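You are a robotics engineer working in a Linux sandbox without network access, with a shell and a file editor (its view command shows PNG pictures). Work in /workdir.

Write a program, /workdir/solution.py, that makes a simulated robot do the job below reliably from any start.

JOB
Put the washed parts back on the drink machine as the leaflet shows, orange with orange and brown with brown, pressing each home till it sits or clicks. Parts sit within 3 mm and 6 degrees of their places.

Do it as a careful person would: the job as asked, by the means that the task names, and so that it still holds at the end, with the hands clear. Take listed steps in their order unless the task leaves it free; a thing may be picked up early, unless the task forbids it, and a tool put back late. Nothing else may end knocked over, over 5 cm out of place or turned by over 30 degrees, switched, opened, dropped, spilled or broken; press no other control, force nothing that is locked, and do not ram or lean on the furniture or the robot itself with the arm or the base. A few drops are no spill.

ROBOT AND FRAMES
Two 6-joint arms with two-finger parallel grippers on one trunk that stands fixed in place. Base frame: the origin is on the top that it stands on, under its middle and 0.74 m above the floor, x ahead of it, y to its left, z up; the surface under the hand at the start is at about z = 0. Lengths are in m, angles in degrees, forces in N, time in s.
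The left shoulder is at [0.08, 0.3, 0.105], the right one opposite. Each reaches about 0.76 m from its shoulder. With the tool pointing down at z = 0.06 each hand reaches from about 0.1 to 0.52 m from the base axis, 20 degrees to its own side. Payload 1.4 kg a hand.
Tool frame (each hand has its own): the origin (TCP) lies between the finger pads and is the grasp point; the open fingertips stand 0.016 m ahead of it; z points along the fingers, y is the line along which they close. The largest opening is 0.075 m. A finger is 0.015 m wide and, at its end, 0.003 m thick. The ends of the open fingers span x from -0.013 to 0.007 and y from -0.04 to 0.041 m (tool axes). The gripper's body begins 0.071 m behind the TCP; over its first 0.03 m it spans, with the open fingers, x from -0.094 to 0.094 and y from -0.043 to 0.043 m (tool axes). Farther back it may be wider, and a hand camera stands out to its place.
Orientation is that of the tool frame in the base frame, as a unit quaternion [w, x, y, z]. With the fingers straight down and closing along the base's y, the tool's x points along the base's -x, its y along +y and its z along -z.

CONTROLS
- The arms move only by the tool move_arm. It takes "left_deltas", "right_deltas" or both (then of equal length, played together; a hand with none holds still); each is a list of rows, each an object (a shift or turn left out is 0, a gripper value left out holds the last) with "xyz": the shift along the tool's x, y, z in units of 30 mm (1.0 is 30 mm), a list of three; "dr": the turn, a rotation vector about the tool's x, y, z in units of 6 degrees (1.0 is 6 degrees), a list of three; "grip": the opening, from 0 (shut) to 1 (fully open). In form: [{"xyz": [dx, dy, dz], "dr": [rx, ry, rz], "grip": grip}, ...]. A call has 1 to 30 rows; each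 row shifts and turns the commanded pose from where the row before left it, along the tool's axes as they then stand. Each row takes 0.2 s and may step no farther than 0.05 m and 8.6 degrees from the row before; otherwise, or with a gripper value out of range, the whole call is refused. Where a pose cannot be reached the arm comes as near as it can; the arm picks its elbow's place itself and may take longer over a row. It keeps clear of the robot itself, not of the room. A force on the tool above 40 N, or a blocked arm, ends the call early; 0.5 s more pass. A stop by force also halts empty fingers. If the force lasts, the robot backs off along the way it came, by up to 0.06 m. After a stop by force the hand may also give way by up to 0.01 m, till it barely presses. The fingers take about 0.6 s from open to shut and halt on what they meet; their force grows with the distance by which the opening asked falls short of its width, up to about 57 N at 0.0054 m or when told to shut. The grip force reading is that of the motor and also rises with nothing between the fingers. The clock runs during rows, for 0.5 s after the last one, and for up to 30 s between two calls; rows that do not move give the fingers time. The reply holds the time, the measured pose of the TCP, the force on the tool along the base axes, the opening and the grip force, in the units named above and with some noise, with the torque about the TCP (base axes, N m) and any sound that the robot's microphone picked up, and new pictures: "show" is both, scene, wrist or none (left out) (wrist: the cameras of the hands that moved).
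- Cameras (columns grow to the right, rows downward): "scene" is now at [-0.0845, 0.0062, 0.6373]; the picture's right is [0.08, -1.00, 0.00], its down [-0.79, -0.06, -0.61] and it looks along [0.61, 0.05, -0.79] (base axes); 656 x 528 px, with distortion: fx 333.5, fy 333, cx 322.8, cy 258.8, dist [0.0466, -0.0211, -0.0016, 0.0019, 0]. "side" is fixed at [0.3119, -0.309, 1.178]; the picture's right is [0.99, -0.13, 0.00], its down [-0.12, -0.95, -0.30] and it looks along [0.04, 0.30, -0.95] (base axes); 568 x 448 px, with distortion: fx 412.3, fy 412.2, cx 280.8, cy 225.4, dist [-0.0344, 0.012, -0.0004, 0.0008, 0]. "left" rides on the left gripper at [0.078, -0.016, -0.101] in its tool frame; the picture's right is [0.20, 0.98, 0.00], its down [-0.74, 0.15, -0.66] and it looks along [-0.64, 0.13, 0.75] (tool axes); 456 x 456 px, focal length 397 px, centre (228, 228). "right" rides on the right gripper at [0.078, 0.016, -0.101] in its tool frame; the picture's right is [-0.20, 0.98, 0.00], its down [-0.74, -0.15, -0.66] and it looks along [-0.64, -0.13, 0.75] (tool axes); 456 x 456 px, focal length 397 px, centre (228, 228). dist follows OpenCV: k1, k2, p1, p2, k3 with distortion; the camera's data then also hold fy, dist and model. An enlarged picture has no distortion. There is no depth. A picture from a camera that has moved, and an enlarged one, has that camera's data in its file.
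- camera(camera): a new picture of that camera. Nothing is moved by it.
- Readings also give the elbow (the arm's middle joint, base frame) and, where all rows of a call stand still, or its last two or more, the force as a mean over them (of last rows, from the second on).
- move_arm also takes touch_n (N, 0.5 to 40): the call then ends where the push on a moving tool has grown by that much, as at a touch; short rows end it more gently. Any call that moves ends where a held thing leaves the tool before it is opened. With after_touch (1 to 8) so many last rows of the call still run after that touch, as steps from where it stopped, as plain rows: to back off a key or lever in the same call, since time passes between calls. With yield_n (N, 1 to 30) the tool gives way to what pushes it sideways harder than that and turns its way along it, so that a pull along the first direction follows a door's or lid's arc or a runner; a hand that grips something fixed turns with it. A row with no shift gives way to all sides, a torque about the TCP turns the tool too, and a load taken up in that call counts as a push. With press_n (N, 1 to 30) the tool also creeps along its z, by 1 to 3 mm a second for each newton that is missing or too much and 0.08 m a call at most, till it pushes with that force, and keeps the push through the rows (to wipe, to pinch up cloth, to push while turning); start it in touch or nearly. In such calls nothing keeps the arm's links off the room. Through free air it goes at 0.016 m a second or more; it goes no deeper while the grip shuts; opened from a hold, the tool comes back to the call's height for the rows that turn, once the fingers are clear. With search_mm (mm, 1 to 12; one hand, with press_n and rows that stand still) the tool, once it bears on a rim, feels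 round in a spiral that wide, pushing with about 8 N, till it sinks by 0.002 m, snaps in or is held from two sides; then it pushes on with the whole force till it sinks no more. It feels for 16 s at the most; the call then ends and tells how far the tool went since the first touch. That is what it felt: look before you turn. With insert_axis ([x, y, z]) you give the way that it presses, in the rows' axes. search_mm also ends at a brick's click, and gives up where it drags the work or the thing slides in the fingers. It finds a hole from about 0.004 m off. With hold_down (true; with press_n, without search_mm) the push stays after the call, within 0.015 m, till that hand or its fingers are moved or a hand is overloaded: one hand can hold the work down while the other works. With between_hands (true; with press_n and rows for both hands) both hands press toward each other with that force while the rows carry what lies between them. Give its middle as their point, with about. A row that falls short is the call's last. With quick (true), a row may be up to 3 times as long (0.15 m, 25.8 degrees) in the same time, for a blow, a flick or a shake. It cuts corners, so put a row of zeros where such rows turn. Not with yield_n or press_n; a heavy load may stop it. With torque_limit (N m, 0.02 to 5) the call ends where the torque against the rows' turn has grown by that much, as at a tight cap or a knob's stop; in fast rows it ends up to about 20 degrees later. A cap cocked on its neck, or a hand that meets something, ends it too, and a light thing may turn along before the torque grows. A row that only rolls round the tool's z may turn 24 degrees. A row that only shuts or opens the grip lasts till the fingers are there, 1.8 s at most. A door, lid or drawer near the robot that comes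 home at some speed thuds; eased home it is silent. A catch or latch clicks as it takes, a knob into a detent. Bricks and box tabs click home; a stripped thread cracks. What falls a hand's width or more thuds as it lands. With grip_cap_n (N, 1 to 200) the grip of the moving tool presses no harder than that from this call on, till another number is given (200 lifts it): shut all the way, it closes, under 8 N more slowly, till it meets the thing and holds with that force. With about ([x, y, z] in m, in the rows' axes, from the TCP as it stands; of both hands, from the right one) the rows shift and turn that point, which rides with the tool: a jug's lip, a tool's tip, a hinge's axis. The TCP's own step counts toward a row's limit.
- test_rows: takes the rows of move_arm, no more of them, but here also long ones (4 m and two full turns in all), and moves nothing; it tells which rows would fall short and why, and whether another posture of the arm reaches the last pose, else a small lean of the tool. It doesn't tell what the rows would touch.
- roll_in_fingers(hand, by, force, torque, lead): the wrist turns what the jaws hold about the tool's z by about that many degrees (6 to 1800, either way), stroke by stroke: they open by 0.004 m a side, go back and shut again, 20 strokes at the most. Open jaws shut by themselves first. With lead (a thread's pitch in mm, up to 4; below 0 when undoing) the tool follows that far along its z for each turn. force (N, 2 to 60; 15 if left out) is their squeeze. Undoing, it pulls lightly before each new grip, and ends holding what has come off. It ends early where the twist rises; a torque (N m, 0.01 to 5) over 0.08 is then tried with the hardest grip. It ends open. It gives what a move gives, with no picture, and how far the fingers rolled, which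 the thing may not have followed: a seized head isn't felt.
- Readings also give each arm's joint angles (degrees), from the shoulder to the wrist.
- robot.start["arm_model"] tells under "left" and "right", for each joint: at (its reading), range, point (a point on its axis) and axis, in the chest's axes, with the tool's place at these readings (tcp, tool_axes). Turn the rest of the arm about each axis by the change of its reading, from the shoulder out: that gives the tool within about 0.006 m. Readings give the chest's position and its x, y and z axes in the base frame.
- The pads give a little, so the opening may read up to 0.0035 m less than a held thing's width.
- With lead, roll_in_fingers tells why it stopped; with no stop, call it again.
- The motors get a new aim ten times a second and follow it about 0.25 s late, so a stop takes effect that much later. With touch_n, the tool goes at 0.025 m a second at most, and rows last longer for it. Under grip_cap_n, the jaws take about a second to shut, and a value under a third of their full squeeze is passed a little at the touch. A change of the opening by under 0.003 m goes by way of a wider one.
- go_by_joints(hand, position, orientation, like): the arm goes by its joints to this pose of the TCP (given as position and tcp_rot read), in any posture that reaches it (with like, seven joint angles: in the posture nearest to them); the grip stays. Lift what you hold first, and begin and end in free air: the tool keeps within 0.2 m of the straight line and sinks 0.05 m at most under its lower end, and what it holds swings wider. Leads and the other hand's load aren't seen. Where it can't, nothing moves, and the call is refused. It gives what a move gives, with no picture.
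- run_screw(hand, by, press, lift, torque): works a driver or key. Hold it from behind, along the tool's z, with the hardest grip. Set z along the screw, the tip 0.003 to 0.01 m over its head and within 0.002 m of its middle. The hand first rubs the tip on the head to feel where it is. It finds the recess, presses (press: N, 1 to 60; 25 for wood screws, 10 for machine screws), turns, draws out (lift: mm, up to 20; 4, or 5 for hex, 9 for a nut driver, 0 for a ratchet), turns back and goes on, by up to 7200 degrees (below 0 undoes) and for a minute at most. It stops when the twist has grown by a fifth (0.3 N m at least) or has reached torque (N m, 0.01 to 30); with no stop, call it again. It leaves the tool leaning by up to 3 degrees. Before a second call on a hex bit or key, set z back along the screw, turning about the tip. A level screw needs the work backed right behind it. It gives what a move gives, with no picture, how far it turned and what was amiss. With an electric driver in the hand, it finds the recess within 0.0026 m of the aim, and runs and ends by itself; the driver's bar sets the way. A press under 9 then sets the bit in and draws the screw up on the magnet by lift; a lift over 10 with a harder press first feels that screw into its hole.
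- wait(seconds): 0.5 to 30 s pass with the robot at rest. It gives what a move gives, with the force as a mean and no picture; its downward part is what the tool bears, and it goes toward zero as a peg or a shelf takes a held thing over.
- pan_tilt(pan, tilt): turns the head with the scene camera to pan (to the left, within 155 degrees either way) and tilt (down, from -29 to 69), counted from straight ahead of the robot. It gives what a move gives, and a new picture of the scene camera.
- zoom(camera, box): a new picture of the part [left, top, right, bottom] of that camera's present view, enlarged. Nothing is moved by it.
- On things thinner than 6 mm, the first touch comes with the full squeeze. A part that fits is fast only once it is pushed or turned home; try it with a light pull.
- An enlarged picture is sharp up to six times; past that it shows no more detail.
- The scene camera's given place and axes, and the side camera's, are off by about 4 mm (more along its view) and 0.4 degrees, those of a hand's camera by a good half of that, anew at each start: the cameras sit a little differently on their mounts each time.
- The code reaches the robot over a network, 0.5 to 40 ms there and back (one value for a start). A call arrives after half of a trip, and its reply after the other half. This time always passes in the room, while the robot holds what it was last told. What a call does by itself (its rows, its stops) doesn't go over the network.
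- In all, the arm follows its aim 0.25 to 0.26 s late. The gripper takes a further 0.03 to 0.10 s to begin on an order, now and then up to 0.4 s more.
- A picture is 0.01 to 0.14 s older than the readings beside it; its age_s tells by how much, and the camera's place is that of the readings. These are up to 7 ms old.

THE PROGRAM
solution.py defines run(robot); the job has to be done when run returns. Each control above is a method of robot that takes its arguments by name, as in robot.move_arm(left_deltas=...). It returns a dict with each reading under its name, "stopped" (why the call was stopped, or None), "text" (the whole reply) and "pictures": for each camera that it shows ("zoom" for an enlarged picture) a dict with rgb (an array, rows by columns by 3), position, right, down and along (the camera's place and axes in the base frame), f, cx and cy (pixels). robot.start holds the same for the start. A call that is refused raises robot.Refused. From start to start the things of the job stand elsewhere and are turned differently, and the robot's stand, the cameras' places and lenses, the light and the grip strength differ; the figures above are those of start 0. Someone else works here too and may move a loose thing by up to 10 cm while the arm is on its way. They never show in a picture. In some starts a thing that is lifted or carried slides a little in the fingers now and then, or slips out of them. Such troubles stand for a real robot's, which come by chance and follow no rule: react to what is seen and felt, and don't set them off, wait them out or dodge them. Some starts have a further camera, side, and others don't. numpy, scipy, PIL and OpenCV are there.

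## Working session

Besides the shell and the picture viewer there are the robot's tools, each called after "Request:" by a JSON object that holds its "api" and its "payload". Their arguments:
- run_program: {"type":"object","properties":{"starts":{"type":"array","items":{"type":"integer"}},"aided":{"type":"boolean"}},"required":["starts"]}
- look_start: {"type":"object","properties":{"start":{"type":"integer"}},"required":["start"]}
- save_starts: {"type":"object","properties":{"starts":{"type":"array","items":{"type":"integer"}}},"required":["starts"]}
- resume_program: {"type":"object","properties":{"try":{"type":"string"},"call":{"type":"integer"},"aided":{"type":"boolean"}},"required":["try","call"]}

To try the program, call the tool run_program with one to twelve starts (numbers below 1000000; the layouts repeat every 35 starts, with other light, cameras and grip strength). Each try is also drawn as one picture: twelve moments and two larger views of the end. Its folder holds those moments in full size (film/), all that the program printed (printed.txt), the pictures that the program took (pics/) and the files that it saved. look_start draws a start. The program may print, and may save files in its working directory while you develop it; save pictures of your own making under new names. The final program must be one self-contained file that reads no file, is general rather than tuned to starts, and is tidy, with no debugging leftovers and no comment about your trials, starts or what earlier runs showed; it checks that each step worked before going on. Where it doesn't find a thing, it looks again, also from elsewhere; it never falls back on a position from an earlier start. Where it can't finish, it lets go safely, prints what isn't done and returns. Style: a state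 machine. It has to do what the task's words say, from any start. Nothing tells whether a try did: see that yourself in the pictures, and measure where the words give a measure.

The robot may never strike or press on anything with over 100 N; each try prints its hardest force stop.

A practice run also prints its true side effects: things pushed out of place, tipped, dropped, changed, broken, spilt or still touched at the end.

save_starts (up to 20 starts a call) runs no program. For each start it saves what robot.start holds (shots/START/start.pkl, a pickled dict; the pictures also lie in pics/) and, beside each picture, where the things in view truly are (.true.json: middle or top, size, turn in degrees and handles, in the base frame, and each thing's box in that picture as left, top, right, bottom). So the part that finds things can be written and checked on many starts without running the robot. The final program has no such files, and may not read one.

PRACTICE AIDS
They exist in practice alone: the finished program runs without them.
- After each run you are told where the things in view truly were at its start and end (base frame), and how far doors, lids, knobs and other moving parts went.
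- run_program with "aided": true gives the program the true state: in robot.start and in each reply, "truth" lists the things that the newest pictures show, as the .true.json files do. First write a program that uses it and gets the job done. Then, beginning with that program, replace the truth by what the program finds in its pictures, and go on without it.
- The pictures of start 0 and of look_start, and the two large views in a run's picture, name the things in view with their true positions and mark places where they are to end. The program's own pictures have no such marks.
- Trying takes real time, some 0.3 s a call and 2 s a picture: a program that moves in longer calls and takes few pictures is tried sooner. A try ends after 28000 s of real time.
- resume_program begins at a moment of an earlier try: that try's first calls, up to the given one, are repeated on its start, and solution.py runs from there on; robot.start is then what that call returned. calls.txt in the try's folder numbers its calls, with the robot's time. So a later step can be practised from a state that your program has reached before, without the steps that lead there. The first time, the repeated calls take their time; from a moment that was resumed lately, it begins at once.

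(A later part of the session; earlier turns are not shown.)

```bash
cd /workdir; cat src/35_parts.py src/40_vision.py
```

```text
# --------------------------------------------------------------------------
# The parts: where each lies, where it belongs, and how it is held
# --------------------------------------------------------------------------

PAD = shift(-3, 0, 7)
TIPS = np.array([(6, 0, 16), (-8, 0, 16), (-31, 0, -13)]) * MM
WIDEST = 75.0
DOWN, AHEAD = np.array([0.0, 0.0, -1.0]), np.array([1.0, 0.0, 0.0])


def holds(xs, lows, pitches, ys=(0,), yaws=(0,), rolls=(0,)):
    """Poses of the hand on a part: the pads at x and y, the fingertips as low as given, the hand leaning."""
    result = []
    for x, y, low, yaw, pitch, roll in product(xs, ys, lows, yaws, pitches, rolls):
        hand = hand_at(0, 0, 0, yaw, pitch)
        hand[:3, 3] = np.array([x, y, low]) * MM - [*carry(hand, PAD[:3, 3])[:2], carry(hand, TIPS)[:, 2].min()]
        result.append(spin(x=roll) @ hand)
    return np.array(result)


def all_round(axis, *points):
    """Poses of the hand from every side, closing along an axis on one of some points, deep in the pads or at the tips."""
    across = {"x": spin(z=90), "y": np.eye(4), "z": spin(x=90)}[axis]
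    return np.array([shift(*point) @ across @ spin(y=pitch) @ spin(z=roll) @ shift(2, 0, -depth)
                     for point, pitch, roll, depth in product(points, range(0, 360, 15), (0, 180), (7, 11, 14.7))])


def corners(xs, y):
    return [(x, s * y, 0) for x in xs for s in SIDES]


@dataclass
class Gate:
    """Where a part meets an opening on its way home."""
    place: np.ndarray           # the part's pose there, from its home
    leads: list                 # the points of it (mm) that have to find the opening
    cant: tuple = None          # by how much one near corner dips, sideways and lengthwise, to go in first
    force: float = 0            # that it takes to get in, where a touch is not enough

    def stations(self, way, side):
        """The part's poses from the opening on; a canted one slides into a corner before it is levelled."""
        deep = 6 * way
        if not self.cant:
            return [self.place, shift(*deep) @ self.place]
        corner = min(self.leads, key=lambda lead: lead[0] - side * lead[1])
        canted = self.place @ tilt(corner, -side * self.cant[0], -self.cant[1])
        inward = 3.5 * np.array([1, -side, 0])
        return [shift(*inward) @ canted, shift(*deep + inward) @ canted,
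                shift(*deep - 1.4 * inward) @ canted, shift(*deep - 1.2 * inward) @ self.place]


@dataclass
class Kind:
    """What is known of a sort of part (mm, degrees, N)."""
    name: str
    shape: callable
    stand: tuple                # its usual place on the left mat; the right one is a mirror image
    home: tuple                 # its place on the machine, likewise, and its turn there
    width: float                # between the fingers
    grips: np.ndarray           # poses of the hand with which it can be put in
    gates: list
    tumbles: list               # the turns (about x and y) in which it can come to lie when it falls
    pinches: list               # further widths and poses of the hand, to turn it over with
    sides: tuple = SIDES        # the mats that have one
    seat: str = None            # the part that it goes on, if not the machine itself
    turns: int = 1              # in how many turns about the upright it looks the same
    spare: float = 16           # how much wider than it the fingers open
    weight: float = 0.3
    forces: tuple = (15, 22)    # that press it home, tried one after the other
    clicks: bool = False
    level: bool = False         # whether it goes in from the front, not from above
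    rest: np.ndarray = None     # its pose, from its home, where it is let go
    shoves: np.ndarray = None   # poses of the hand that push it on from there, shut or holding its end
    wiggles: tuple = ()         # the forces that rock it by its end where it catches
    slack: tuple = (8, 6, 6, 8, 8, 4)   # how far it can be from its home once it is in
    play: tuple = (0,)          # how it can lean where it stands
    stands: bool = True         # whether it stands safely on the table by itself

    def __post_init__(self):
        self.way = AHEAD if self.level else DOWN
        self.rest = np.eye(4) if self.rest is None else self.rest
        self.alike = np.array([spin(z=360 * i / self.turns) for i in range(self.turns)])
        self.stances = np.array([spin(x=angle) @ turned for angle in self.play for turned in self.alike])

    def opening(self, width):
        return min(width + self.spare, WIDEST)

    def stations(self, side, gate=0):
        return self.gates[gate].stations(self.way, side)

    def before(self, distance, side, gate=0):
        """Its pose so far before a gate, in the hand on a side."""
        return shift(*-distance * self.way) @ self.stations(side, gate)[0]


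ROUND = 24
UPRIGHT, OVER = (0, 0), (0, 180)
NOSE_UP = tilt((-43.6, 0, 0), y=-10)
KINDS = [
    Kind("pan", pan_shape, (140.5, -9.5, 8), (-11.2, 0, 8, 0), 2.4,
         holds([-46.3], [4.5], range(0, 41, 10), range(-60, 61, 20), (90, -90)),
         [Gate(shift(-107, 0, 3), corners([47.5], 95))], [OVER], [(2.4, all_round("y", (0, 93.8, 14)))],
         sides=(LEFT,), turns=2, spare=14, forces=(1, 4, 7), level=True, rest=shift(-45),
         shoves=holds([-57], [3], (40, 45, 50), (-20, 0, 20), range(-45, 46, 15), (-15, 0, 15))),
    Kind("grille", grille_shape, (140, 22, 8), (-11.2, 0, 18.2, 0), 2.8, holds((-33, -20, 0, 20), [7], range(0, 51, 5)),
         [Gate(shift(z=7.2) @ NOSE_UP, corners([-43.6], 91), (4, 0))], [(169, 0)],
         [(2.8, all_round("y", (0, 0, 14))), (3, all_round("z", (0, 86, 1.5), (38, 60, 1.5), (-38, 60, 1.5)))],
         sides=(RIGHT,), seat="pan", turns=2, spare=12, forces=(2, 4), rest=shift(-4) @ NOSE_UP),
    Kind("nozzle", nozzle_shape, (-140, 57, 9), (0, 50, 104.2, 0), 26.6, holds([0], [22.5], range(0, 56, 5)),
         [Gate(shift(z=20.6), [(0, 0, 0)])], [OVER, (0, 70)], [(26.6, all_round("y", (0, 0, 26), (0, 0, 21)))],
         turns=ROUND, forces=(20, 28), clicks=True, stands=False),
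    Kind("funnel", funnel_shape, (-140, -10, 9), (0, 50, 129, 0), 53.8, holds([0], [22], range(0, 46, 5)),
         [Gate(shift(z=7), [(0, 0, 0)])], [OVER, (0, 48), (0, 90)], [(53.8, all_round("y", (0, 0, 30), (0, 0, 24)))],
         seat="nozzle", turns=ROUND, stands=False),
    Kind("trap", trap_shape, (-135, -93, 8), (0, 50, 160.5, 0), 53.8, holds([0], [6], range(0, 46, 5)),
         [Gate(shift(z=5), corners(both(16), 16))], [OVER, (0, 90)], [(53.8, all_round("y", (0, 0, 9.8), (0, 0, 6)))],
         seat="funnel", turns=ROUND),
    Kind("canister", canister_shape, (0, 0, 8), (86.3, 50, 172.2, 0), 56, holds([10], (45, 58), range(10, 61, 5)),
         [Gate(shift(z=6.3), corners((-40, 70), 28))], [(90, 0), (-90, 0), OVER, (0, 90)],
         [(56, all_round("y", (10, 0, 25), (10, 0, 55), (-20, 0, 40))),
          (2.9, all_round("x", (68.1, 0, 72), (-38.7, 0, 72))), (36.5, all_round("z", (-64, 0, 27)))],
         spare=19, weight=2, clicks=True),
    Kind("auger", auger_shape, (0, -73, 23), (77, 50, 195.5, 0), 14.8,
         holds([-64], [-5], range(10, 51, 5), rolls=range(-45, 46, 15)), [Gate(shift(-137), [(75, 0, 0)])],
         [], [(14.8, all_round("y", (-64, 0, 0))), (13.4, all_round("y", (-10, 0, 0), (40, 0, 0)))],
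         seat="canister", spare=14, forces=(1, 3), level=True, rest=shift(-18), slack=(10, 0.5, 0.5, 0.1, 0.3, 0.3),
         shoves=holds([-74], [-8], (40, 50, 60), rolls=range(-30, 31, 15)), wiggles=(1.8, 2.4, 3),
         play=(0, -15, 15, -30, 30)),
    Kind("chute", chute_shape, (-138, 130, 8), (16.4, 50, 178.9, 0), 40.8, holds((-15, -7), (14, 26), range(-25, 61, 5)),
         [Gate(shift(z=38.3), corners([-5], 19)), Gate(shift(z=9.4), [(14.8, 0, 29)])],
         [OVER, (90, 0), (-90, 0), (0, -90), (0, 70)],
         [(40.8, all_round("y", (-7, 0, 22))), (49.6, all_round("x", (0, 0, 39))),
          (42.9, all_round("z", (-23, 0, 21.5), (-7, 19, 21.5), (-7, -19, 21.5)))],
         seat="canister", forces=(4, 7, 10, 14), clicks=True),
    Kind("lid", lid_shape, (5, 97, 8), (101, 50, 247.2, 0), 13, holds((-14, 0), (10, 13), range(0, 56, 5)),
         [Gate(shift(z=5), corners(both(50.8), 23.9), force=5)], [OVER, (151, 0)],
         [(13, all_round("y", (0, 0, 15))), (57.4, all_round("y", (44, 0, 6.5))), (8, all_round("z", (42, 0, 4), (38, 17, 4)))],
         seat="canister", turns=2, clicks=True),
    Kind("panel", panel_shape, (25, -113, 8), (-38.2, 0, 125.4, -90), 5,
         holds((-85, -75, 30, 60, 85), [40], range(0, 61, 10)), [Gate(shift(z=34.6), [(-100, 0, 0), (100, 0, 0)])],
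         [(90, 0), (-90, 0)], [(54.8, all_round("z", (-30, 0, 27.4), (0, 0, 27.4), (30, 0, 27.4)))],
         sides=(RIGHT,), spare=10, weight=0.6, forces=(4, 8), play=(0, -6, 6), stands=False),
]


class Part(Body):
    def __init__(self, kind, side, mat):
        mirror = np.array([1, side, 1])
        super().__init__(kind.name, kind.shape(side), shift(*kind.stand * mirror), mat)
        self.kind, self.side = kind, side
        self.doubt = lying(2, 3)
        self.taken = None       # its pose in the hand, as last made sure of
        self.clear = 1.0        # how well it was then seen
        self.placed = False     # whether it has been let go on the machine
        self.pressed = False    # whether it has been pressed home
        self.home = shift(*kind.home[:3] * mirror) @ spin(z=kind.home[3])
        self.title = f"{NAMES[side]} {kind.name}" if len(kind.sides) > 1 else kind.name
        self.size = np.linalg.norm(self.shape.high - self.shape.low) / MM
        self.turn_step = min(300 / self.size, 5)

    def resting(self, tumble):
        """Its pose when it lies in some way on a level, with its middle over the origin."""
        rest = spin(*tumble)
        return pose(None, [*-carry(rest, self.shape.middle)[:2], -carry(rest, self.shape.points)[:, 2].min()]) @ rest

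    def rests(self):
        """All the ways in which it can lie, some way apart."""
        return [spin(z=yaw) @ self.resting(tumble) for tumble in (UPRIGHT, *self.kind.tumbles)
                for yaw in range(0, 360 // self.kind.turns if tumble in (UPRIGHT, OVER) else 360, 30)]

    def lay(self, rest):
        """Take it to lie on a level as in some pose, but where it is and turned as it is about the upright."""
        rest = spin(z=heading(self.world @ inverse(rest))) @ rest
        self.put(pose(None, (self.middle - carry(rest, self.shape.middle)) * [1, 1, 0]) @ rest)
        self.doubt = lying(2, 2) if lean(rest) < 1 else spread(3, 3, 3, 3, 3, 3)

    def goes_on(self, other):
        return self.kind.seat == other.name and (self.side == other.side or len(other.kind.sides) == 1)

    def face_home(self):
        """Of the poses in which it looks the same, take the one nearest to that at its home."""
        self.local = max(self.local @ self.kind.alike, key=lambda local: np.trace(local[:3, :3].T @ self.home[:3, :3]))

    def astray(self):
        """How far it is from its home, in mm and in degrees."""
        between = inverse(self.home) @ self.local
        angle = lean(between) if self.kind.turns == ROUND else np.linalg.norm(turn_vector(between[:3, :3])) / DEG
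        return np.linalg.norm(carry(between, self.shape.middle) - self.shape.middle) / MM, angle
# --------------------------------------------------------------------------
# Vision: fitting the edges of the shapes to those in the pictures
# --------------------------------------------------------------------------

def camera_pose(picture):
    axes = np.array([picture["right"], picture["down"], picture["along"]], float).T
    return pose(Rotation.from_matrix(axes).as_matrix(), picture["position"])


class View(Frame):
    """A picture freed of distortion, taken by a camera that rides on a frame."""

    def __init__(self, picture, parent):
        super().__init__(None, parent)
        self.focal = np.array([picture["f"], picture.get("fy", picture["f"])], float)
        self.centre = np.array([picture["cx"], picture["cy"]], float)
        self.rgb = np.asarray(picture["rgb"], np.float32)
        self.size = np.array(self.rgb.shape[1::-1])
        if "dist" in picture:
            lens = np.diag([*self.focal, 1.0])
            lens[:2, 2] = self.centre
            maps = cv2.initUndistortRectifyMap(lens, np.asarray(picture["dist"], float), None, lens,
                                               tuple(map(int, self.size)), cv2.CV_32FC1)
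            self.rgb = cv2.remap(self.rgb, *maps, cv2.INTER_LINEAR, borderMode=cv2.BORDER_REPLICATE)
        self.slopes = {}

    def pixels(self, local):
        return local[..., :2] / np.maximum(local[..., 2:], 1e-3) * self.focal + self.centre - 0.5

    def project(self, points):
        return self.pixels(carry(inverse(self.world), points))

    def rays(self, pixels):
        flat = (pixels + 0.5 - self.centre) / self.focal
        return unit(np.c_[flat, np.ones(len(flat))]) @ self.world[:3, :3].T

    def shows(self, pixels, border=3):
        return ((pixels >= border) & (pixels <= self.size - 1 - border)).all(-1)

    def within(self, bodies):
        """Those of some bodies that may be in the picture."""
        local = carry_each(inverse(self.world) @ np.array([body.world for body in bodies]),
                           np.array([body.shape.bounds for body in bodies]))
        scaled = local[..., :2] * self.focal + local[..., 2:] * self.centre
        beyond = np.dstack([scaled < 0, scaled > local[..., 2:] * self.size]).all(1).any(1)
        return [body for body, out in zip(bodies, beyond) if not out]

    def slope(self, blur):
        """Colour gradients across and down the picture, relative to the brightness there."""
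        if blur not in self.slopes:
            smooth = cv2.GaussianBlur(self.rgb, (0, 0), blur)
            level = cv2.GaussianBlur(self.rgb.mean(2), (0, 0), 2 * blur + 3)[..., None] + 25
            parts = [cv2.Sobel(smooth, cv2.CV_32F, dx, 1 - dx) for dx in (1, 0)]
            self.slopes[blur] = np.dstack(parts) * np.float32(np.hypot(blur, 1.0) * 2.5 / 8) / level
        return self.slopes[blur]


def enlarged(robot, camera, whole, point, span):
    """A sharper picture of so many mm round a point, out of a camera's whole view."""
    factor = np.linalg.norm(point - whole.world[:3, 3]) * whole.size[1] / whole.focal[1] / (span * MM)
    half = whole.size / np.clip(factor, 1.01, 6) / 2
    middle = np.clip(whole.project(point), half, whole.size - half)
    reply = robot.zoom(camera=camera, box=[float(v) for v in (*middle - half, *middle + half)])
    return View(reply["pictures"]["zoom"], whole.parent)


class Edges:
    """Points on the edges of a body that a view should show, and the colour step at each."""

    def __init__(self, view, body, scene, gap=5.0):
        self.view, self.body = view, body
        to_view = inverse(view.world) @ body.world
        points, ways = body.shape.edges(inverse(to_view)[:3, 3])
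        local = carry(to_view, points)
        pixels = view.pixels(local)
        step = view.pixels(carry(to_view, points + ways * EDGE_STEP)) - pixels
        length = np.minimum(np.linalg.norm(step, axis=1), gap)
        due = np.diff(np.floor(np.cumsum(length) / gap), prepend=0) > 0
        index = np.flatnonzero(due & view.shows(pixels) & (local[:, 2] > 0.03))
        across = unit(step[index])[:, ::-1] * [1, -1]
        eye = view.world[:3, 3]
        sides = np.vstack([pixels[index] + across * offset for offset in (0, -0.9, 0.9)])
        depth, normal, colour = (a.reshape(3, len(index), *a.shape[1:])
                                 for a in trace(scene, eye, view.rays(sides)))
        distance = np.linalg.norm(local[index], axis=1)
        clear = (depth[0] > distance - 0.7 * MM) & (depth[1:].min(0) > distance - 6 * MM)
        real = ((abs(depth[1] - depth[2]) > 3 * MM) | ((normal[1] * normal[2]).sum(1) < 0.85)
                | (colour[1] != colour[2]).any(1))
        tone = colour * (0.62 + 0.38 * np.clip(normal[..., 2:], -0.3, 1))
        rise = (tone[2] - tone[1]) / ((tone[2] + tone[1]).mean(1, keepdims=True) / 2 + 25)
        known = (colour[1:, :, 0] >= 0).all(0)
        signed = known & (np.linalg.norm(rise, axis=1) > 0.3)
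        keep = clear & real
        self.index = index[keep]
        self.points, self.across, self.signed = points[self.index], across[keep], signed[keep]
        tint = unit(np.where(signed[:, None], rise, 1.0))[keep]
        along = self.across[:, ::-1] * [-1, 1]
        self.probes = np.stack([(way[:, :, None] * tint[:, None]).reshape(-1, 6)
                                for way in (self.across, along)], -1).astype(np.float32)
        self.metres = distance[keep] / view.focal[0]

    def __len__(self):
        return len(self.points)

    def local(self):
        return carry(inverse(self.view.world) @ self.body.world, self.points)

    def contrast(self, slopes):
        """How well gradients (points by trials by 6) agree with the expected edges."""
        both = slopes @ self.probes
        rise = both[..., 0]
        rise = np.maximum(rise, -rise * np.where(self.signed, 0.2, 1.0).astype(np.float32)[:, None])
        return np.maximum(rise - 0.7 * abs(both[..., 1]), 0)

    def match(self, reach):
        """The likeliest edge within reach of each point: its pixel and its strength."""
        blur = 1.0 if reach < 6 else 1.6
        offsets = np.arange(-np.ceil(reach) - 1, np.ceil(reach) + 1.1, 0.5 if reach < 6 else 1.0)
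        pixels = self.view.pixels(self.local())
        grid = (pixels[:, None] + offsets[:, None] * self.across[:, None]).astype(np.float32)
        rise = self.contrast(cv2.remap(self.view.slope(blur), grid, None, cv2.INTER_LINEAR))
        before, middle, after = rise[:, :-2], rise[:, 1:-1], rise[:, 2:]
        merit = strength(middle) * ((middle >= before) & (middle > after))
        best = (merit * np.exp(-(offsets[1:-1] / reach) ** 2 * 1.5)).argmax(1)
        rows = np.arange(len(self))
        before, middle, after = before[rows, best], middle[rows, best], after[rows, best]
        fine = np.clip((before - after) / (2 * np.minimum(before + after - 2 * middle, -1e-6)), -0.5, 0.5)
        offset = offsets[1:-1][best] + fine * (offsets[1] - offsets[0])
        return pixels + offset[:, None] * self.across, merit[rows, best]

    def misses(self, targets):
        return ((targets - self.view.pixels(self.local())) * self.across).sum(1)

    def jacobian(self, frame):
        """How each point moves across its edge as a frame moves along its own axes."""
        sign = self.body.rides_on(frame) - self.view.rides_on(frame)
        if not sign:
            return np.zeros((len(self), 6))
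        local = self.local()
        scaled = self.across * self.view.focal / local[:, 2:]
        push = np.c_[scaled, -(scaled * local[:, :2]).sum(1) / local[:, 2]]
        to_frame = inverse(frame.world) @ self.view.world
        push = push @ to_frame[:3, :3].T
        return sign * np.c_[push, np.cross(carry(to_frame, local), push)]

    def agreement(self):
        """Per point, from 0 to 1: is there an edge just where it is expected?"""
        targets, merit = self.match(2.5)
        return merit * np.exp(-0.5 * (self.misses(targets) / np.hypot(0.9, 0.4 * MM / self.metres)) ** 2)


def strength(rise):
    return rise * rise / (rise * rise + 0.01)


def edge_sets(views, bodies, scene, gap=5.0):
    sets = []
    for view in views:
        shown = view.within(scene)
        sets += [Edges(view, body, shown, gap) for body in bodies if body in shown]
    return [edges for edges in sets if len(edges) > 2]


def agreement(sets):
    """The share of expected edges that are there; a few points count for less."""
    return float(sum(edges.agreement().sum() for edges in sets) / (sum(map(len, sets)) + 8))


def refine(sets, priors, reaches):
    """Move the frames in priors {frame: (expected pose, covariance)} till the edges lie on the pictures' own.

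    Returns the covariance that remains for each frame."""
    frames = list(priors)
    stiffness = np.linalg.inv(block_diag(*(priors[frame][1] for frame in frames)))
    for reach in reaches:
        matches = [edges.match(reach) for edges in sets]
        for _ in range(2):
            normal = stiffness.copy()
            pull = stiffness @ np.concatenate([difference(frame.local, priors[frame][0]) for frame in frames])
            for edges, (targets, merit) in zip(sets, matches):
                miss = edges.misses(targets)
                noise = np.hypot(0.6, 0.25 * MM / edges.metres)
                weight = merit / (1 + (miss / np.maximum(noise, reach / 3)) ** 2) ** 2 / noise ** 2 / 3
                jacobian = np.hstack([edges.jacobian(frame) for frame in frames])
                normal += jacobian.T @ (jacobian * weight[:, None])
                pull += jacobian.T @ (weight * miss)
            for frame, step in zip(frames, np.linalg.solve(normal, pull).reshape(-1, 6)):
                frame.local = frame.local @ motion(step)
    left = np.linalg.inv(normal)
    return {frame: left[6 * i:6 * i + 6, 6 * i:6 * i + 6] for i, frame in enumerate(frames)}


def lattice(x=None, y=None, z=None, roll=None, pitch=None, yaw=None):
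    """All motions on a grid: a (limit, step) for each shift (mm) and turn (degrees) that varies."""
    axes = [np.arange(-int(r[0] / r[1]), int(r[0] / r[1]) + 1) * r[1] if r else [0.0]
            for r in (x, y, z, roll, pitch, yaw)]
    twists = np.stack(np.meshgrid(*axes, indexing="ij"), -1)
    moves = np.tile(np.eye(4), (*twists.shape[:-1], 1, 1))
    turned = Rotation.from_rotvec(twists[..., 3:].reshape(-1, 3) * DEG).as_matrix()
    moves[..., :3, :3] = turned.reshape(*twists.shape[:-1], 3, 3)
    moves[..., :3, 3] = twists[..., :3] * MM
    return moves


def sweep(sets, frame, grid, blur, count):
    """The best few poses of a frame, out of a grid of motions, that meet more edges than their neighbours."""
    trials = grid.reshape(-1, 4, 4)
    total = np.zeros(len(trials))
    for edges in sets:
        view = edges.view
        if edges.body.rides_on(frame) == view.rides_on(frame):
            continue
        moves = trials if edges.body.rides_on(frame) else np.linalg.inv(trials)
        moves = (inverse(view.world) @ frame.world @ moves @ inverse(frame.world) @ edges.body.world)
        points = np.c_[edges.points, np.ones(len(edges))].astype(np.float32)
        slopes = view.slope(blur).reshape(-1, 6)
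        for first in range(0, len(trials), 1000):
            some = moves[first:first + 1000, :3].astype(np.float32)
            pixels = view.pixels((points @ some.reshape(-1, 4).T).reshape(len(edges), -1, 3))
            cells = np.clip(pixels + 0.5, 0, view.size - 1).astype(np.int32)
            merit = strength(edges.contrast(slopes[cells[..., 1] * view.size[0] + cells[..., 0]]) / 2)
            total[first:first + 1000] += np.where(view.shows(pixels, 0), merit, 0.15).sum(0)
    peaks = np.flatnonzero(total == maximum_filter(total.reshape(grid.shape[:-2]), 3).ravel())
    return [{frame: frame.local @ trials[peak]} for peak in peaks[np.argsort(-total[peaks])[:count]]]


def poses_of(frames):
    return {frame: frame.local for frame in frames}


def assume(poses):
    for frame, local in poses.items():
        frame.local = local


def settle_on(views, bodies, scene, priors, starts, gap=7.0):
    """Refine from each of some starts {frame: pose}, and keep the outcome that agrees best.

    Returns how well it agrees, and the covariances that remain."""
    before, outcomes = poses_of(priors), []
    for start in starts:
        assume({**before, **start})
        sets = edge_sets(views, bodies, scene, gap)
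        left = refine(sets, priors, (9, 7, 5, 3))
        outcomes.append((agreement(sets), left, poses_of(priors)))
    score, left, best = max(outcomes, key=lambda outcome: outcome[0])
    assume(best)
    return score, left


def likeness(view, body, scene):
    """How much of a body's outline is filled with its own colours, in the light that its surroundings show."""
    corners = view.project(carry(body.world, body.shape.bounds))
    pixels = np.array(list(product(*np.linspace(corners.min(0) - 8, corners.max(0) + 8, 36).T)))
    pixels = pixels[view.shows(pixels)]
    (depth, _, colour), alone = (trace(bodies, view.world[:3, 3], view.rays(pixels)) for bodies in (scene, [body]))
    known = colour[:, 0] >= 0
    own, around = known & (alone[0] == depth), known & (alone[0] > depth)
    if own.sum() < 8 or around.sum() < 8:
        return 0.0
    column, row = pixels.round().astype(int).T
    cast = np.log((view.rgb[row, column] + 15) / (colour + 15))
    cast = cast[own] - np.median(cast[around], axis=0)
    shiny = (colour[own] == STEEL).all(1)
    return float(np.mean((np.ptp(cast, axis=1) < 0.4) & (shiny | (abs(cast.mean(1) + 0.15) < 0.75))))


def painted(view, bodies):
    """A coarse picture of some bodies: their colours, and where they are."""
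    columns, rows = np.meshgrid(*(np.arange(1, size, 3) for size in view.size))
    depth, _, colour = trace(bodies, view.world[:3, 3], view.rays(np.c_[columns.ravel(), rows.ravel()]))
    picture = np.c_[colour, depth < FAR].reshape(*rows.shape, 4).astype(np.float32)
    return cv2.resize(picture, tuple(map(int, view.size)), interpolation=cv2.INTER_NEAREST)


def covered(view, bodies, border):
    return maximum_filter(painted(view, bodies)[..., 3], 2 * border + 1).astype(np.uint8)


def shades(rgb):
    return np.log(cv2.GaussianBlur(rgb.astype(np.float32), (0, 0), 1) + 15)
```

```bash
cd /workdir; cat src/60_arm.py src/70_planning.py
```

```text
# --------------------------------------------------------------------------
# An arm: where it truly is, and how to bring it to a pose despite its friction
# --------------------------------------------------------------------------

FRICTION = np.array([0.65, 0.6, 0.8, 0.9, 1.0, 0.7]) * DEG
STIFFNESS = np.array([80.0, 80.0, 80.0, 10.0, 10.0, 10.0])
ROCKING = np.repeat([sign * np.array(way) for way in ((1, 0), (0.8, 0.8), (0.8, -0.8), (0, 1)) for sign in (1, -1)], 2, 0)


class Trouble(Exception):
    """A step did not work."""


class Offsets:
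    """How far the true joint angles lie from the readings: a Gaussian process fed by the hand's pictures."""

    MEMORY = 80
    FLAWS = np.sqrt([np.diag(spread(*[mm] * 3, *[degrees] * 3))
                     for mm, degrees in [(5.5, 0.55), *[(1, 0.3)] * 5, (2, 0.2)]])

    def __init__(self, chain):
        self.chain = chain
        self.places, self.values, self.noises = np.zeros((0, 6)), np.zeros((0, 6)), np.zeros((0, 6, 6))
        self.solve()

    def causes(self, q):
        """The offsets that come of a typical flaw in each link, each joint's zero and each joint's play."""
        frames = self.chain.links(q)
        screws = self.chain.screws(frames)
        links = [np.broadcast_to(self.chain.base, frames[0].shape), *frames[:5], frames[6]]
        flaws = np.concatenate([adjoint(link) * size for link, size in zip(links, self.FLAWS)], -1)
        weight = carry_each(frames[5], np.array([[0, 0, 0.07]]))[..., 0, :, None]
        sinking = -(screws[..., :3, :] + np.cross(screws[..., 3:, :], weight, axis=-2))[..., 2:, :]
        zeros = np.broadcast_to(np.eye(6) * DEG, screws.shape)
        return np.concatenate([np.linalg.solve(screws, flaws), 1.2 * zeros, np.tanh(sinking / 0.008) * zeros], -1)

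    def kernel(self, q, ages):
        """What is left beyond those causes is alike for postures that are near in place and time."""
        far = ((q[..., None, :] - self.places) ** 2).sum(-1) / DEG ** 2 / 2
        apart = abs(ages - np.arange(len(self.places), 0, -1))
        return (0.05 * np.exp(-far / 50 ** 2) + 0.015 * np.exp(-far / 12 ** 2 - apart / 5)) * DEG ** 2

    def learn(self, q, value, noise):
        self.places, self.values, self.noises = (
            np.concatenate([old, [new]])[-self.MEMORY:]
            for old, new in ((self.places, q), (self.values, value), (self.noises, noise)))
        self.solve()

    def solve(self):
        causes = self.causes(self.places)
        self.known = causes.reshape(-1, causes.shape[-1])
        among = self.kernel(self.places, np.arange(len(self.places), 0, -1)[:, None])
        among = self.known @ self.known.T + np.kron(among, np.eye(6)) + block_diag(np.zeros((0, 0)), *self.noises)
        self.inverse = np.linalg.inv(among)
        self.weights = self.inverse @ self.values.ravel()

    def at(self, q):
        offsets = self.causes(q) @ (self.weights @ self.known) + self.kernel(q, 1) @ self.weights.reshape(-1, 6)
        return np.clip(offsets, -12 * DEG, 12 * DEG)

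    def doubt(self, q):
        causes = self.causes(q)
        tie = causes @ self.known.T + np.kron(self.kernel(q, 0), np.eye(6))
        return causes @ causes.T + 0.065 * DEG ** 2 * np.eye(6) - tie @ self.inverse @ tie.T


class Arm:
    def __init__(self, robot, side):
        self.robot, self.side, self.name = robot, side, NAMES[side]
        self.chain = Chain(robot.start, self.name, side)
        self.offsets = Offsets(self.chain)
        self.hand = Body("hand", None)
        self.eye = Frame(None, self.hand)
        self.fingers = [Body("finger", finger_shape(s), parent=self.hand) for s in SIDES]
        self.limbs = {link: Body("arm", Shape(post(45, spheres[[0, -1], 2] / MM + [-40, 40], (spheres[-1, 0] / MM, 0, 0))))
                      for link, spheres in LINK_BEADS.items()}
        self.held, self.span, self.shut = None, 0.0, False
        self.view, self.trim, self.clicked = None, np.zeros(6), False
        self.note(robot.start)
        self.command, self.adrift = self.chain.tool(self.read), True
        self.eye.local = inverse(self.command) @ camera_pose(robot.start["pictures"][self.name])
        self.hand.shape = hand_shape(self.eye.local)

    @property
    def bodies(self):
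        return [self.hand, *self.fingers, *self.limbs.values()]

    def ghost(self, q, opening):
        """The arm's bodies as they would stand at other angles."""
        frames = self.chain.links(q)
        return [Body("hand", self.hand.shape, frames[-1]),
                *(Body("finger", finger.shape, frames[-1] @ shift(y=s * opening / 2)) for s, finger in zip(SIDES, self.fingers)),
                *(Body("arm", limb.shape, frames[link]) for link, limb in self.limbs.items())]

    def note(self, reply):
        """Take in new readings; the position is read more finely than the angles."""
        self.reply = reply
        q = np.array(reply[self.name + "_joint angles"])[JOINTS] * DEG
        rest = carry(inverse(self.chain.tool(q)), reply[self.name + "_position"])
        self.read = q + np.linalg.pinv(self.chain.jacobian(q)[:3]) @ rest
        self.width = reply[self.name + "_width"] / MM
        for s, finger in zip(SIDES, self.fingers):
            finger.local = shift(y=s * self.width / 2)
        self.reckon()

    def reckon(self):
        self.q = self.read + self.offsets.at(self.read)
        frames = self.chain.links(self.q)
        self.hand.local = frames[-1]
        for link, limb in self.limbs.items():
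            limb.local = frames[link]

    def doubt(self):
        jacobian = self.chain.jacobian(self.q)
        return jacobian @ self.offsets.doubt(self.read) @ jacobian.T

    def learn(self, covariance):
        """The hand has been put where a picture shows it."""
        back = np.linalg.inv(self.chain.jacobian(self.q))
        noise = back @ (3 * covariance + spread(0.15, 0.15, 0.15, 0.05, 0.05, 0.05)) @ back.T
        self.offsets.learn(self.read, self.chain.joints(self.hand.local) - self.read, noise)
        self.reckon()

    def reading(self, q):
        """What the joints read when they truly stand at q."""
        return q - self.offsets.at(q - self.offsets.at(q))

    def line(self, goal, start=None):
        """True joint angles along the straight way of the hand to a pose."""
        start = self.hand.world if start is None else start
        return self.chain.joints(np.array([blend(start, goal, share) for share in np.linspace(0, 1, 9)]))

    def paced(self, path, pace):
        """Readings along a path of true angles, a row apart, each led by the friction that it meets."""
        if np.isnan(path).any():
            raise Trouble("the pose is out of reach")
        fine = np.vstack([np.linspace(a, b, int(abs(b - a).max() / DEG) + 2)[1:] for a, b in zip(path, path[1:])])
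        fine = self.reading(np.vstack([path[:1], fine]))
        tools = self.chain.tool(fine)
        steps = np.array([difference(a, b) for a, b in zip(tools, tools[1:])])
        cost = np.maximum(np.linalg.norm(steps[:, :3], axis=1) / MM, np.linalg.norm(steps[:, 3:], axis=1) / DEG * 5)
        spent = np.r_[0, np.cumsum(cost + 1e-9)]
        marks = np.linspace(0, spent[-1], int(spent[-1] / pace) + 2)
        rows = np.array([np.interp(marks, spent, joint) for joint in fine.T]).T
        ahead = rows[np.minimum(np.arange(1, len(rows)) + 1, len(rows) - 1)] - rows[np.maximum(np.arange(len(rows) - 1) - 2, 0)]
        return list(rows[1:] + FRICTION * np.tanh(ahead / (0.2 * DEG)))

    def send(self, readings, opening=None):
        """Command a row for each set of readings."""
        if self.adrift:
            self.anchor()
        rows, commands, readings = [], [self.command], np.array(readings)
        if self.held is not None:
            weight, middle = -self.held.kind.weight * DOWN, carry(self.held.local, self.held.shape.middle)
            readings = readings + [self.yielding(q, weight, middle) for q in readings]
        for tool in self.chain.tool(np.clip(readings, *self.chain.limits + [[1.5 * DEG], [-1.5 * DEG]])):
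            step = difference(commands[-1], tool)
            count = int(max(np.linalg.norm(step[:3]) / (48 * MM), np.linalg.norm(step[3:]) / (8.4 * DEG))) + 1
            for left in range(count, 0, -1):
                step = difference(commands[-1], tool) / left
                commands.append(commands[-1] @ motion(step))
                rows.append({"xyz": (step[:3] / (30 * MM)).tolist(), "dr": (step[3:] / (6 * DEG)).tolist()})
        if opening is not None:
            rows[0]["grip"], self.shut = opening / WIDEST, opening == 0
        for first in range(0, len(rows), 30):
            self.command = commands[min(first + 30, len(rows))]
            self.call(rows[first:first + 30])

    def call(self, rows):
        reply = self.robot.move_arm(**{self.name + "_deltas": rows})
        self.note(reply)
        self.clicked |= any(sound in str(reply.get("heard")) for sound in ("snap", "click"))
        if reply["stopped"] or "out of reach" in reply["text"]:
            self.command = self.chain.tool(self.read)
            raise Trouble(reply["stopped"] or "the pose is out of reach")
        if self.held is not None and not self.holding():
            raise Trouble("it slipped out of the fingers")

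    def holding(self):
        """Whether the fingers stand as wide as what they are meant to hold."""
        return self.width > 0.6 and abs(self.width - self.span) < 4

    def anchor(self):
        """Rows add to a command that a stop leaves uncertain; a move by joints, where granted, sets it outright."""
        tool = self.chain.tool(self.read)
        x, y, z, w = Rotation.from_matrix(tool[:3, :3]).as_quat().tolist()
        with suppress(self.robot.Refused):
            self.note(self.robot.go_by_joints(hand=self.name, position=tool[:3, 3].tolist(), orientation=[w, x, y, z],
                                              like=self.reply[self.name + "_joint angles"]))
            self.command, self.adrift = tool, False

    def travel(self, path, pace=30, opening=None):
        self.trim = self.trim * np.exp(-np.linalg.norm(path[-1] - self.q) / 0.5)
        rows = self.paced(path, pace)
        self.send(np.array([*rows, rows[-1], rows[-1], self.reading(path[-1])]) + self.trim, opening)
        if opening is not None and abs(self.width - opening) > 4:
            raise Trouble("the fingers have met something")

    def glide(self, goal, pace=12):
        self.travel(self.line(goal), pace)

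    def approach(self, goal, way, points, within=0.8):
        """Come to a pose along a way, over and over, till points of the hand lie on their lines within so many mm."""
        q, back = self.reading(self.chain.joints(np.array([goal, pose(None, -6 * MM * way) @ goal])))
        side = np.where(q >= back, 1, -1)
        lead, back = 1.2 * FRICTION * side, back - 0.4 * DEG * side
        for gain in (0.9, 0.7, 0.5, 0.5):
            self.send(np.array([*[back - lead] * 3, (back + q) / 2 + lead, *[q + lead] * 3, q]) + self.trim)
            self.trim = np.clip(self.trim + gain * (q - self.read), -1.5 * DEG, 1.5 * DEG)
            miss = (carry(self.hand.world, points) - carry(goal, points)) / MM
            if np.linalg.norm(np.cross(miss, way), axis=1).max() < within and abs(miss @ way).max() < 3 * within:
                return

    def yielding(self, q, force, point):
        """How far the command has to lead the joints for a force (N, world axes) at a point of the hand."""
        force = self.chain.tool(q)[:3, :3].T @ force
        return self.chain.jacobian(q).T @ np.r_[force, np.cross(point, force)] / STIFFNESS

    def feel(self, goals):
        """Go slowly through some poses that lie just past a touch."""
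        rows = []
        for start, goal in zip([self.hand.world, *goals], goals):
            rows += self.paced(self.line(goal, start), 3)
            rows += rows[-1:]
        self.send(np.array(rows) + self.trim)

    def push(self, goal, way, point, force, pace=4, wiggle=0):
        """Go straight to a pose, bear on it with a force along a way, perhaps rocking across it, and ease off."""
        path = self.line(goal)
        rows, q = self.paced(path, pace), self.reading(path[-1])
        across = wiggle * ROCKING @ [np.cross(way, [0, 1, 0]), [0, 1, 0]] if wiggle else []
        forces = [*np.outer((0.2, 0.4, 0.6, 0.8, 1), force * way), *(force * way + lead for lead in across),
                  *np.outer((1, 1, 0.5), force * way)]
        self.send(np.array([*rows, *(q + self.yielding(q, lead, point) for lead in forces), q]) + self.trim)
        self.send([self.read + self.trim] * 2)

    def grip(self, opening):
        self.shut |= opening == 0
        self.call([{"grip": opening / WIDEST}, {}])
        self.shut = opening == 0

    def picture(self):
        self.view = View(self.robot.camera(camera=self.name)["pictures"][self.name], self.eye)
        return self.view


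# --------------------------------------------------------------------------
# Planning: postures and ways that keep clear of things
# --------------------------------------------------------------------------

LEVERS = np.array([0.4, 0.4, 0.35, 0.25, 0.2, 0.12])
MARGINS = ((24, 0.15), (18, 0.1), (13, 0.05), (9, 0.02), (7, 0.0))


def outline_beads(shape, count=60):
    """Points that outline a shape, as spheres of no size."""
    points = np.vstack([shape.points, *(piece.core() for piece in shape.turned)])
    chosen, far = [], np.full(len(points), FAR)
    for _ in range(count):
        chosen.append(points[far.argmax()])
        far = np.minimum(far, np.linalg.norm(points - chosen[-1], axis=1))
    return np.c_[chosen, np.zeros(count)]


class Room:
    """The gaps between an arm, with its fingers so far open and perhaps a load, and some bodies."""

    def __init__(self, arm, bodies, opening, load=None):
        self.arm, self.bodies = arm, bodies
        self.hand = hand_beads(arm.eye.local, opening * MM)
        self.bulk = self.hand[self.hand[:, 3] > 10 * MM]
        if load is not None:
            spheres = place_beads(load.local, outline_beads(load.shape))
            self.hand, self.bulk = np.vstack([self.hand, spheres]), np.vstack([self.bulk, spheres])

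    def leeway(self, q):
        """Degrees left before the arm refuses a posture, for a joint's sake or the camera's, at the shoulder."""
        read = q - self.arm.offsets.at(q)
        frames = self.arm.chain.links(read)
        apart = np.linalg.norm((frames[-1] @ self.arm.eye.local - frames[1])[..., :3, 3], axis=-1) / MM
        return np.fmin(self.arm.chain.leeway(read), (apart - 80) / 2.5)

    def gaps(self, q):
        frames = self.arm.chain.links(q)
        spheres = [place_beads(frames[-1], self.hand)] + [place_beads(frames[i], LINK_BEADS[i]) for i in (2, 3)]
        own = carry_each(np.linalg.inv(frames[1]) @ frames[-1], self.bulk[:, :3])
        own[..., 2] -= np.clip(own[..., 2], 0, UPPER_ARM * MM)
        own = (np.linalg.norm(own, axis=-1) - self.bulk[:, 3] - 45 * MM).min(-1)
        return np.minimum(clearance(np.concatenate(spheres, -2), self.bodies), own)

    def strain(self, poses, give=0):
        """How near each pose of the hand comes to a joint's end or to touching; infinite where it gets there."""
        q = self.arm.chain.joints(poses)
        leeway, strain = self.leeway(q) + give / 3, np.full(q.shape[:-1], np.inf)
        able = leeway > 2
        if able.any():
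            gaps = self.gaps(q[able]) / MM + give
            strain[able] = np.where(gaps > 1, 6 / (leeway[able] - 1) + 4 / np.maximum(gaps - 0.5, 0.5), np.inf)
        return strain

    def route(self, goal):
        """A path of joint angles to a posture, clear by a margin that shrinks toward tight ends."""
        if self.leeway(goal) < -1:
            raise Trouble("the pose is out of reach")
        chain, ends = self.arm.chain, np.array([self.arm.q, goal])
        slack, leeway = self.gaps(ends) - 1.5 * MM, min(self.leeway(ends).min() - 1, 4)

        def fits(q):
            near = np.linalg.norm((q[:, None] - ends) * LEVERS, axis=-1)
            wanted = np.minimum((slack + growth * near).min(1), margin * MM)
            return (self.gaps(q) > wanted) & (self.leeway(q) > leeway)

        def passable(a, b):
            return fits(np.linspace(a, b, int(np.linalg.norm((a - b) * LEVERS) / (9 * MM)) + 3)[1:-1]).all()

        random, nodes = np.random.default_rng(0), np.zeros((0, 6))
        exits = [shift(*np.multiply(way, far)) @ tool for tool in chain.tool(ends) for far in (20, 45, 80, 130, 190)
                 for way in ((0, 0, 1), (-0.5, 0, 0.9), (-1, 0, 0.2), (0, 0.7, 0.7), (0, -0.7, 0.7))]
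        for margin, growth in MARGINS:
            if passable(*ends):
                return ends
            fresh = chain.joints(np.vstack([exits, scattered(chain, ends, 700, random)]))
            fresh = fresh[self.leeway(fresh) > leeway]
            nodes = np.vstack([ends, np.unique(np.vstack([nodes[2:], fresh[fits(fresh)][:220]]), axis=0)])
            path = shortest(nodes, passable)
            if path is not None:
                return path
        raise Trouble("no free way was found")


def way_out(arm, hand, width, bodies):
    """Joint angles along a straight way from a pose of the hand to where its fingers are free to open and shut."""
    steps = np.array(list(product((0, 15, 30, 45, 60), (0, 20, 40, 65), (0, 20), (0, 8))))
    lines = np.array([arm.line(shift(-back, 0, up) @ hand @ shift(z=-out) @ spin(y=-pitch), hand)
                      for up, out, back, pitch in steps])
    now, wide, *narrow = (Room(arm, bodies, opening) for opening in (width, WIDEST, 50, 25, 0))
    able = now.leeway(lines).min(1) > min(now.leeway(lines[0, 0]) - 0.5, 2)
    if not able.any():
        raise Trouble("the pose is out of reach")
    lines, steps = lines[able], steps[able]
    along = now.gaps(lines[:, [1, 2, 4, 6]]).min(1) / MM
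    clear = np.min([wide.gaps(lines[:, -1]) + 5 * MM, *(room.gaps(lines[:, -1]) for room in narrow)], 0) / MM
    merit = 4 * np.minimum(along, 4) + np.minimum(clear, 16) - np.linalg.norm(steps * [1, 1.3, 1.3, 2], axis=1) / 15
    return lines[merit.argmax()]


def scattered(chain, ends, count, random):
    """Poses of the hand between two postures, moved some way and mostly up."""
    share = np.clip(random.uniform(-0.3, 1.3, (count, 1)), 0, 1)
    reach = random.uniform(0.015, 0.15, (count, 1))
    steps = (random.normal(size=(count, 6)) * [0.7, 0.7, 0.7, 1.5, 2, 2] + [-0.3, 0, 0.7, 0, -1, 0]) * reach
    tools = chain.tool(ends[0] + share * (ends[1] - ends[0]))
    tools[:, :3, :3] = Rotation.from_rotvec(steps[:, 3:]).as_matrix() @ tools[:, :3, :3]
    tools[:, :3, 3] += steps[:, :3]
    return tools


def shortest(nodes, passable):
    """A way from the first posture to the second by short steps between the others, with corners cut; or None."""
    lengths = np.linalg.norm((nodes[:, None] - nodes) * LEVERS, axis=-1)
    near = lengths.argsort(1).argsort(1) <= np.where(np.arange(len(nodes)) < 2, 25, 10)[:, None]
    lengths, free = np.where(near | near.T, lengths + 5 * lengths ** 2, 0), set()
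    for _ in range(200):
        before = dijkstra(lengths, True, 1, return_predecessors=True)[1]
        if before[0] < 0:
            return None
        way = [0]
        while way[-1] != 1:
            way.append(before[way[-1]])
        for i, j in set(zip(way, way[1:])) - free:
            if passable(nodes[i], nodes[j]):
                free.add((i, j))
            else:
                lengths[i, j] = lengths[j, i] = 0
        if free >= set(zip(way, way[1:])):
            path, kept = nodes[way], [0]
            while kept[-1] < len(path) - 1:
                later = range(len(path) - 1, kept[-1] + 1, -1)
                kept.append(next((i for i in later if passable(path[kept[-1]], path[i])), kept[-1] + 1))
            return path[kept]
    return None
```

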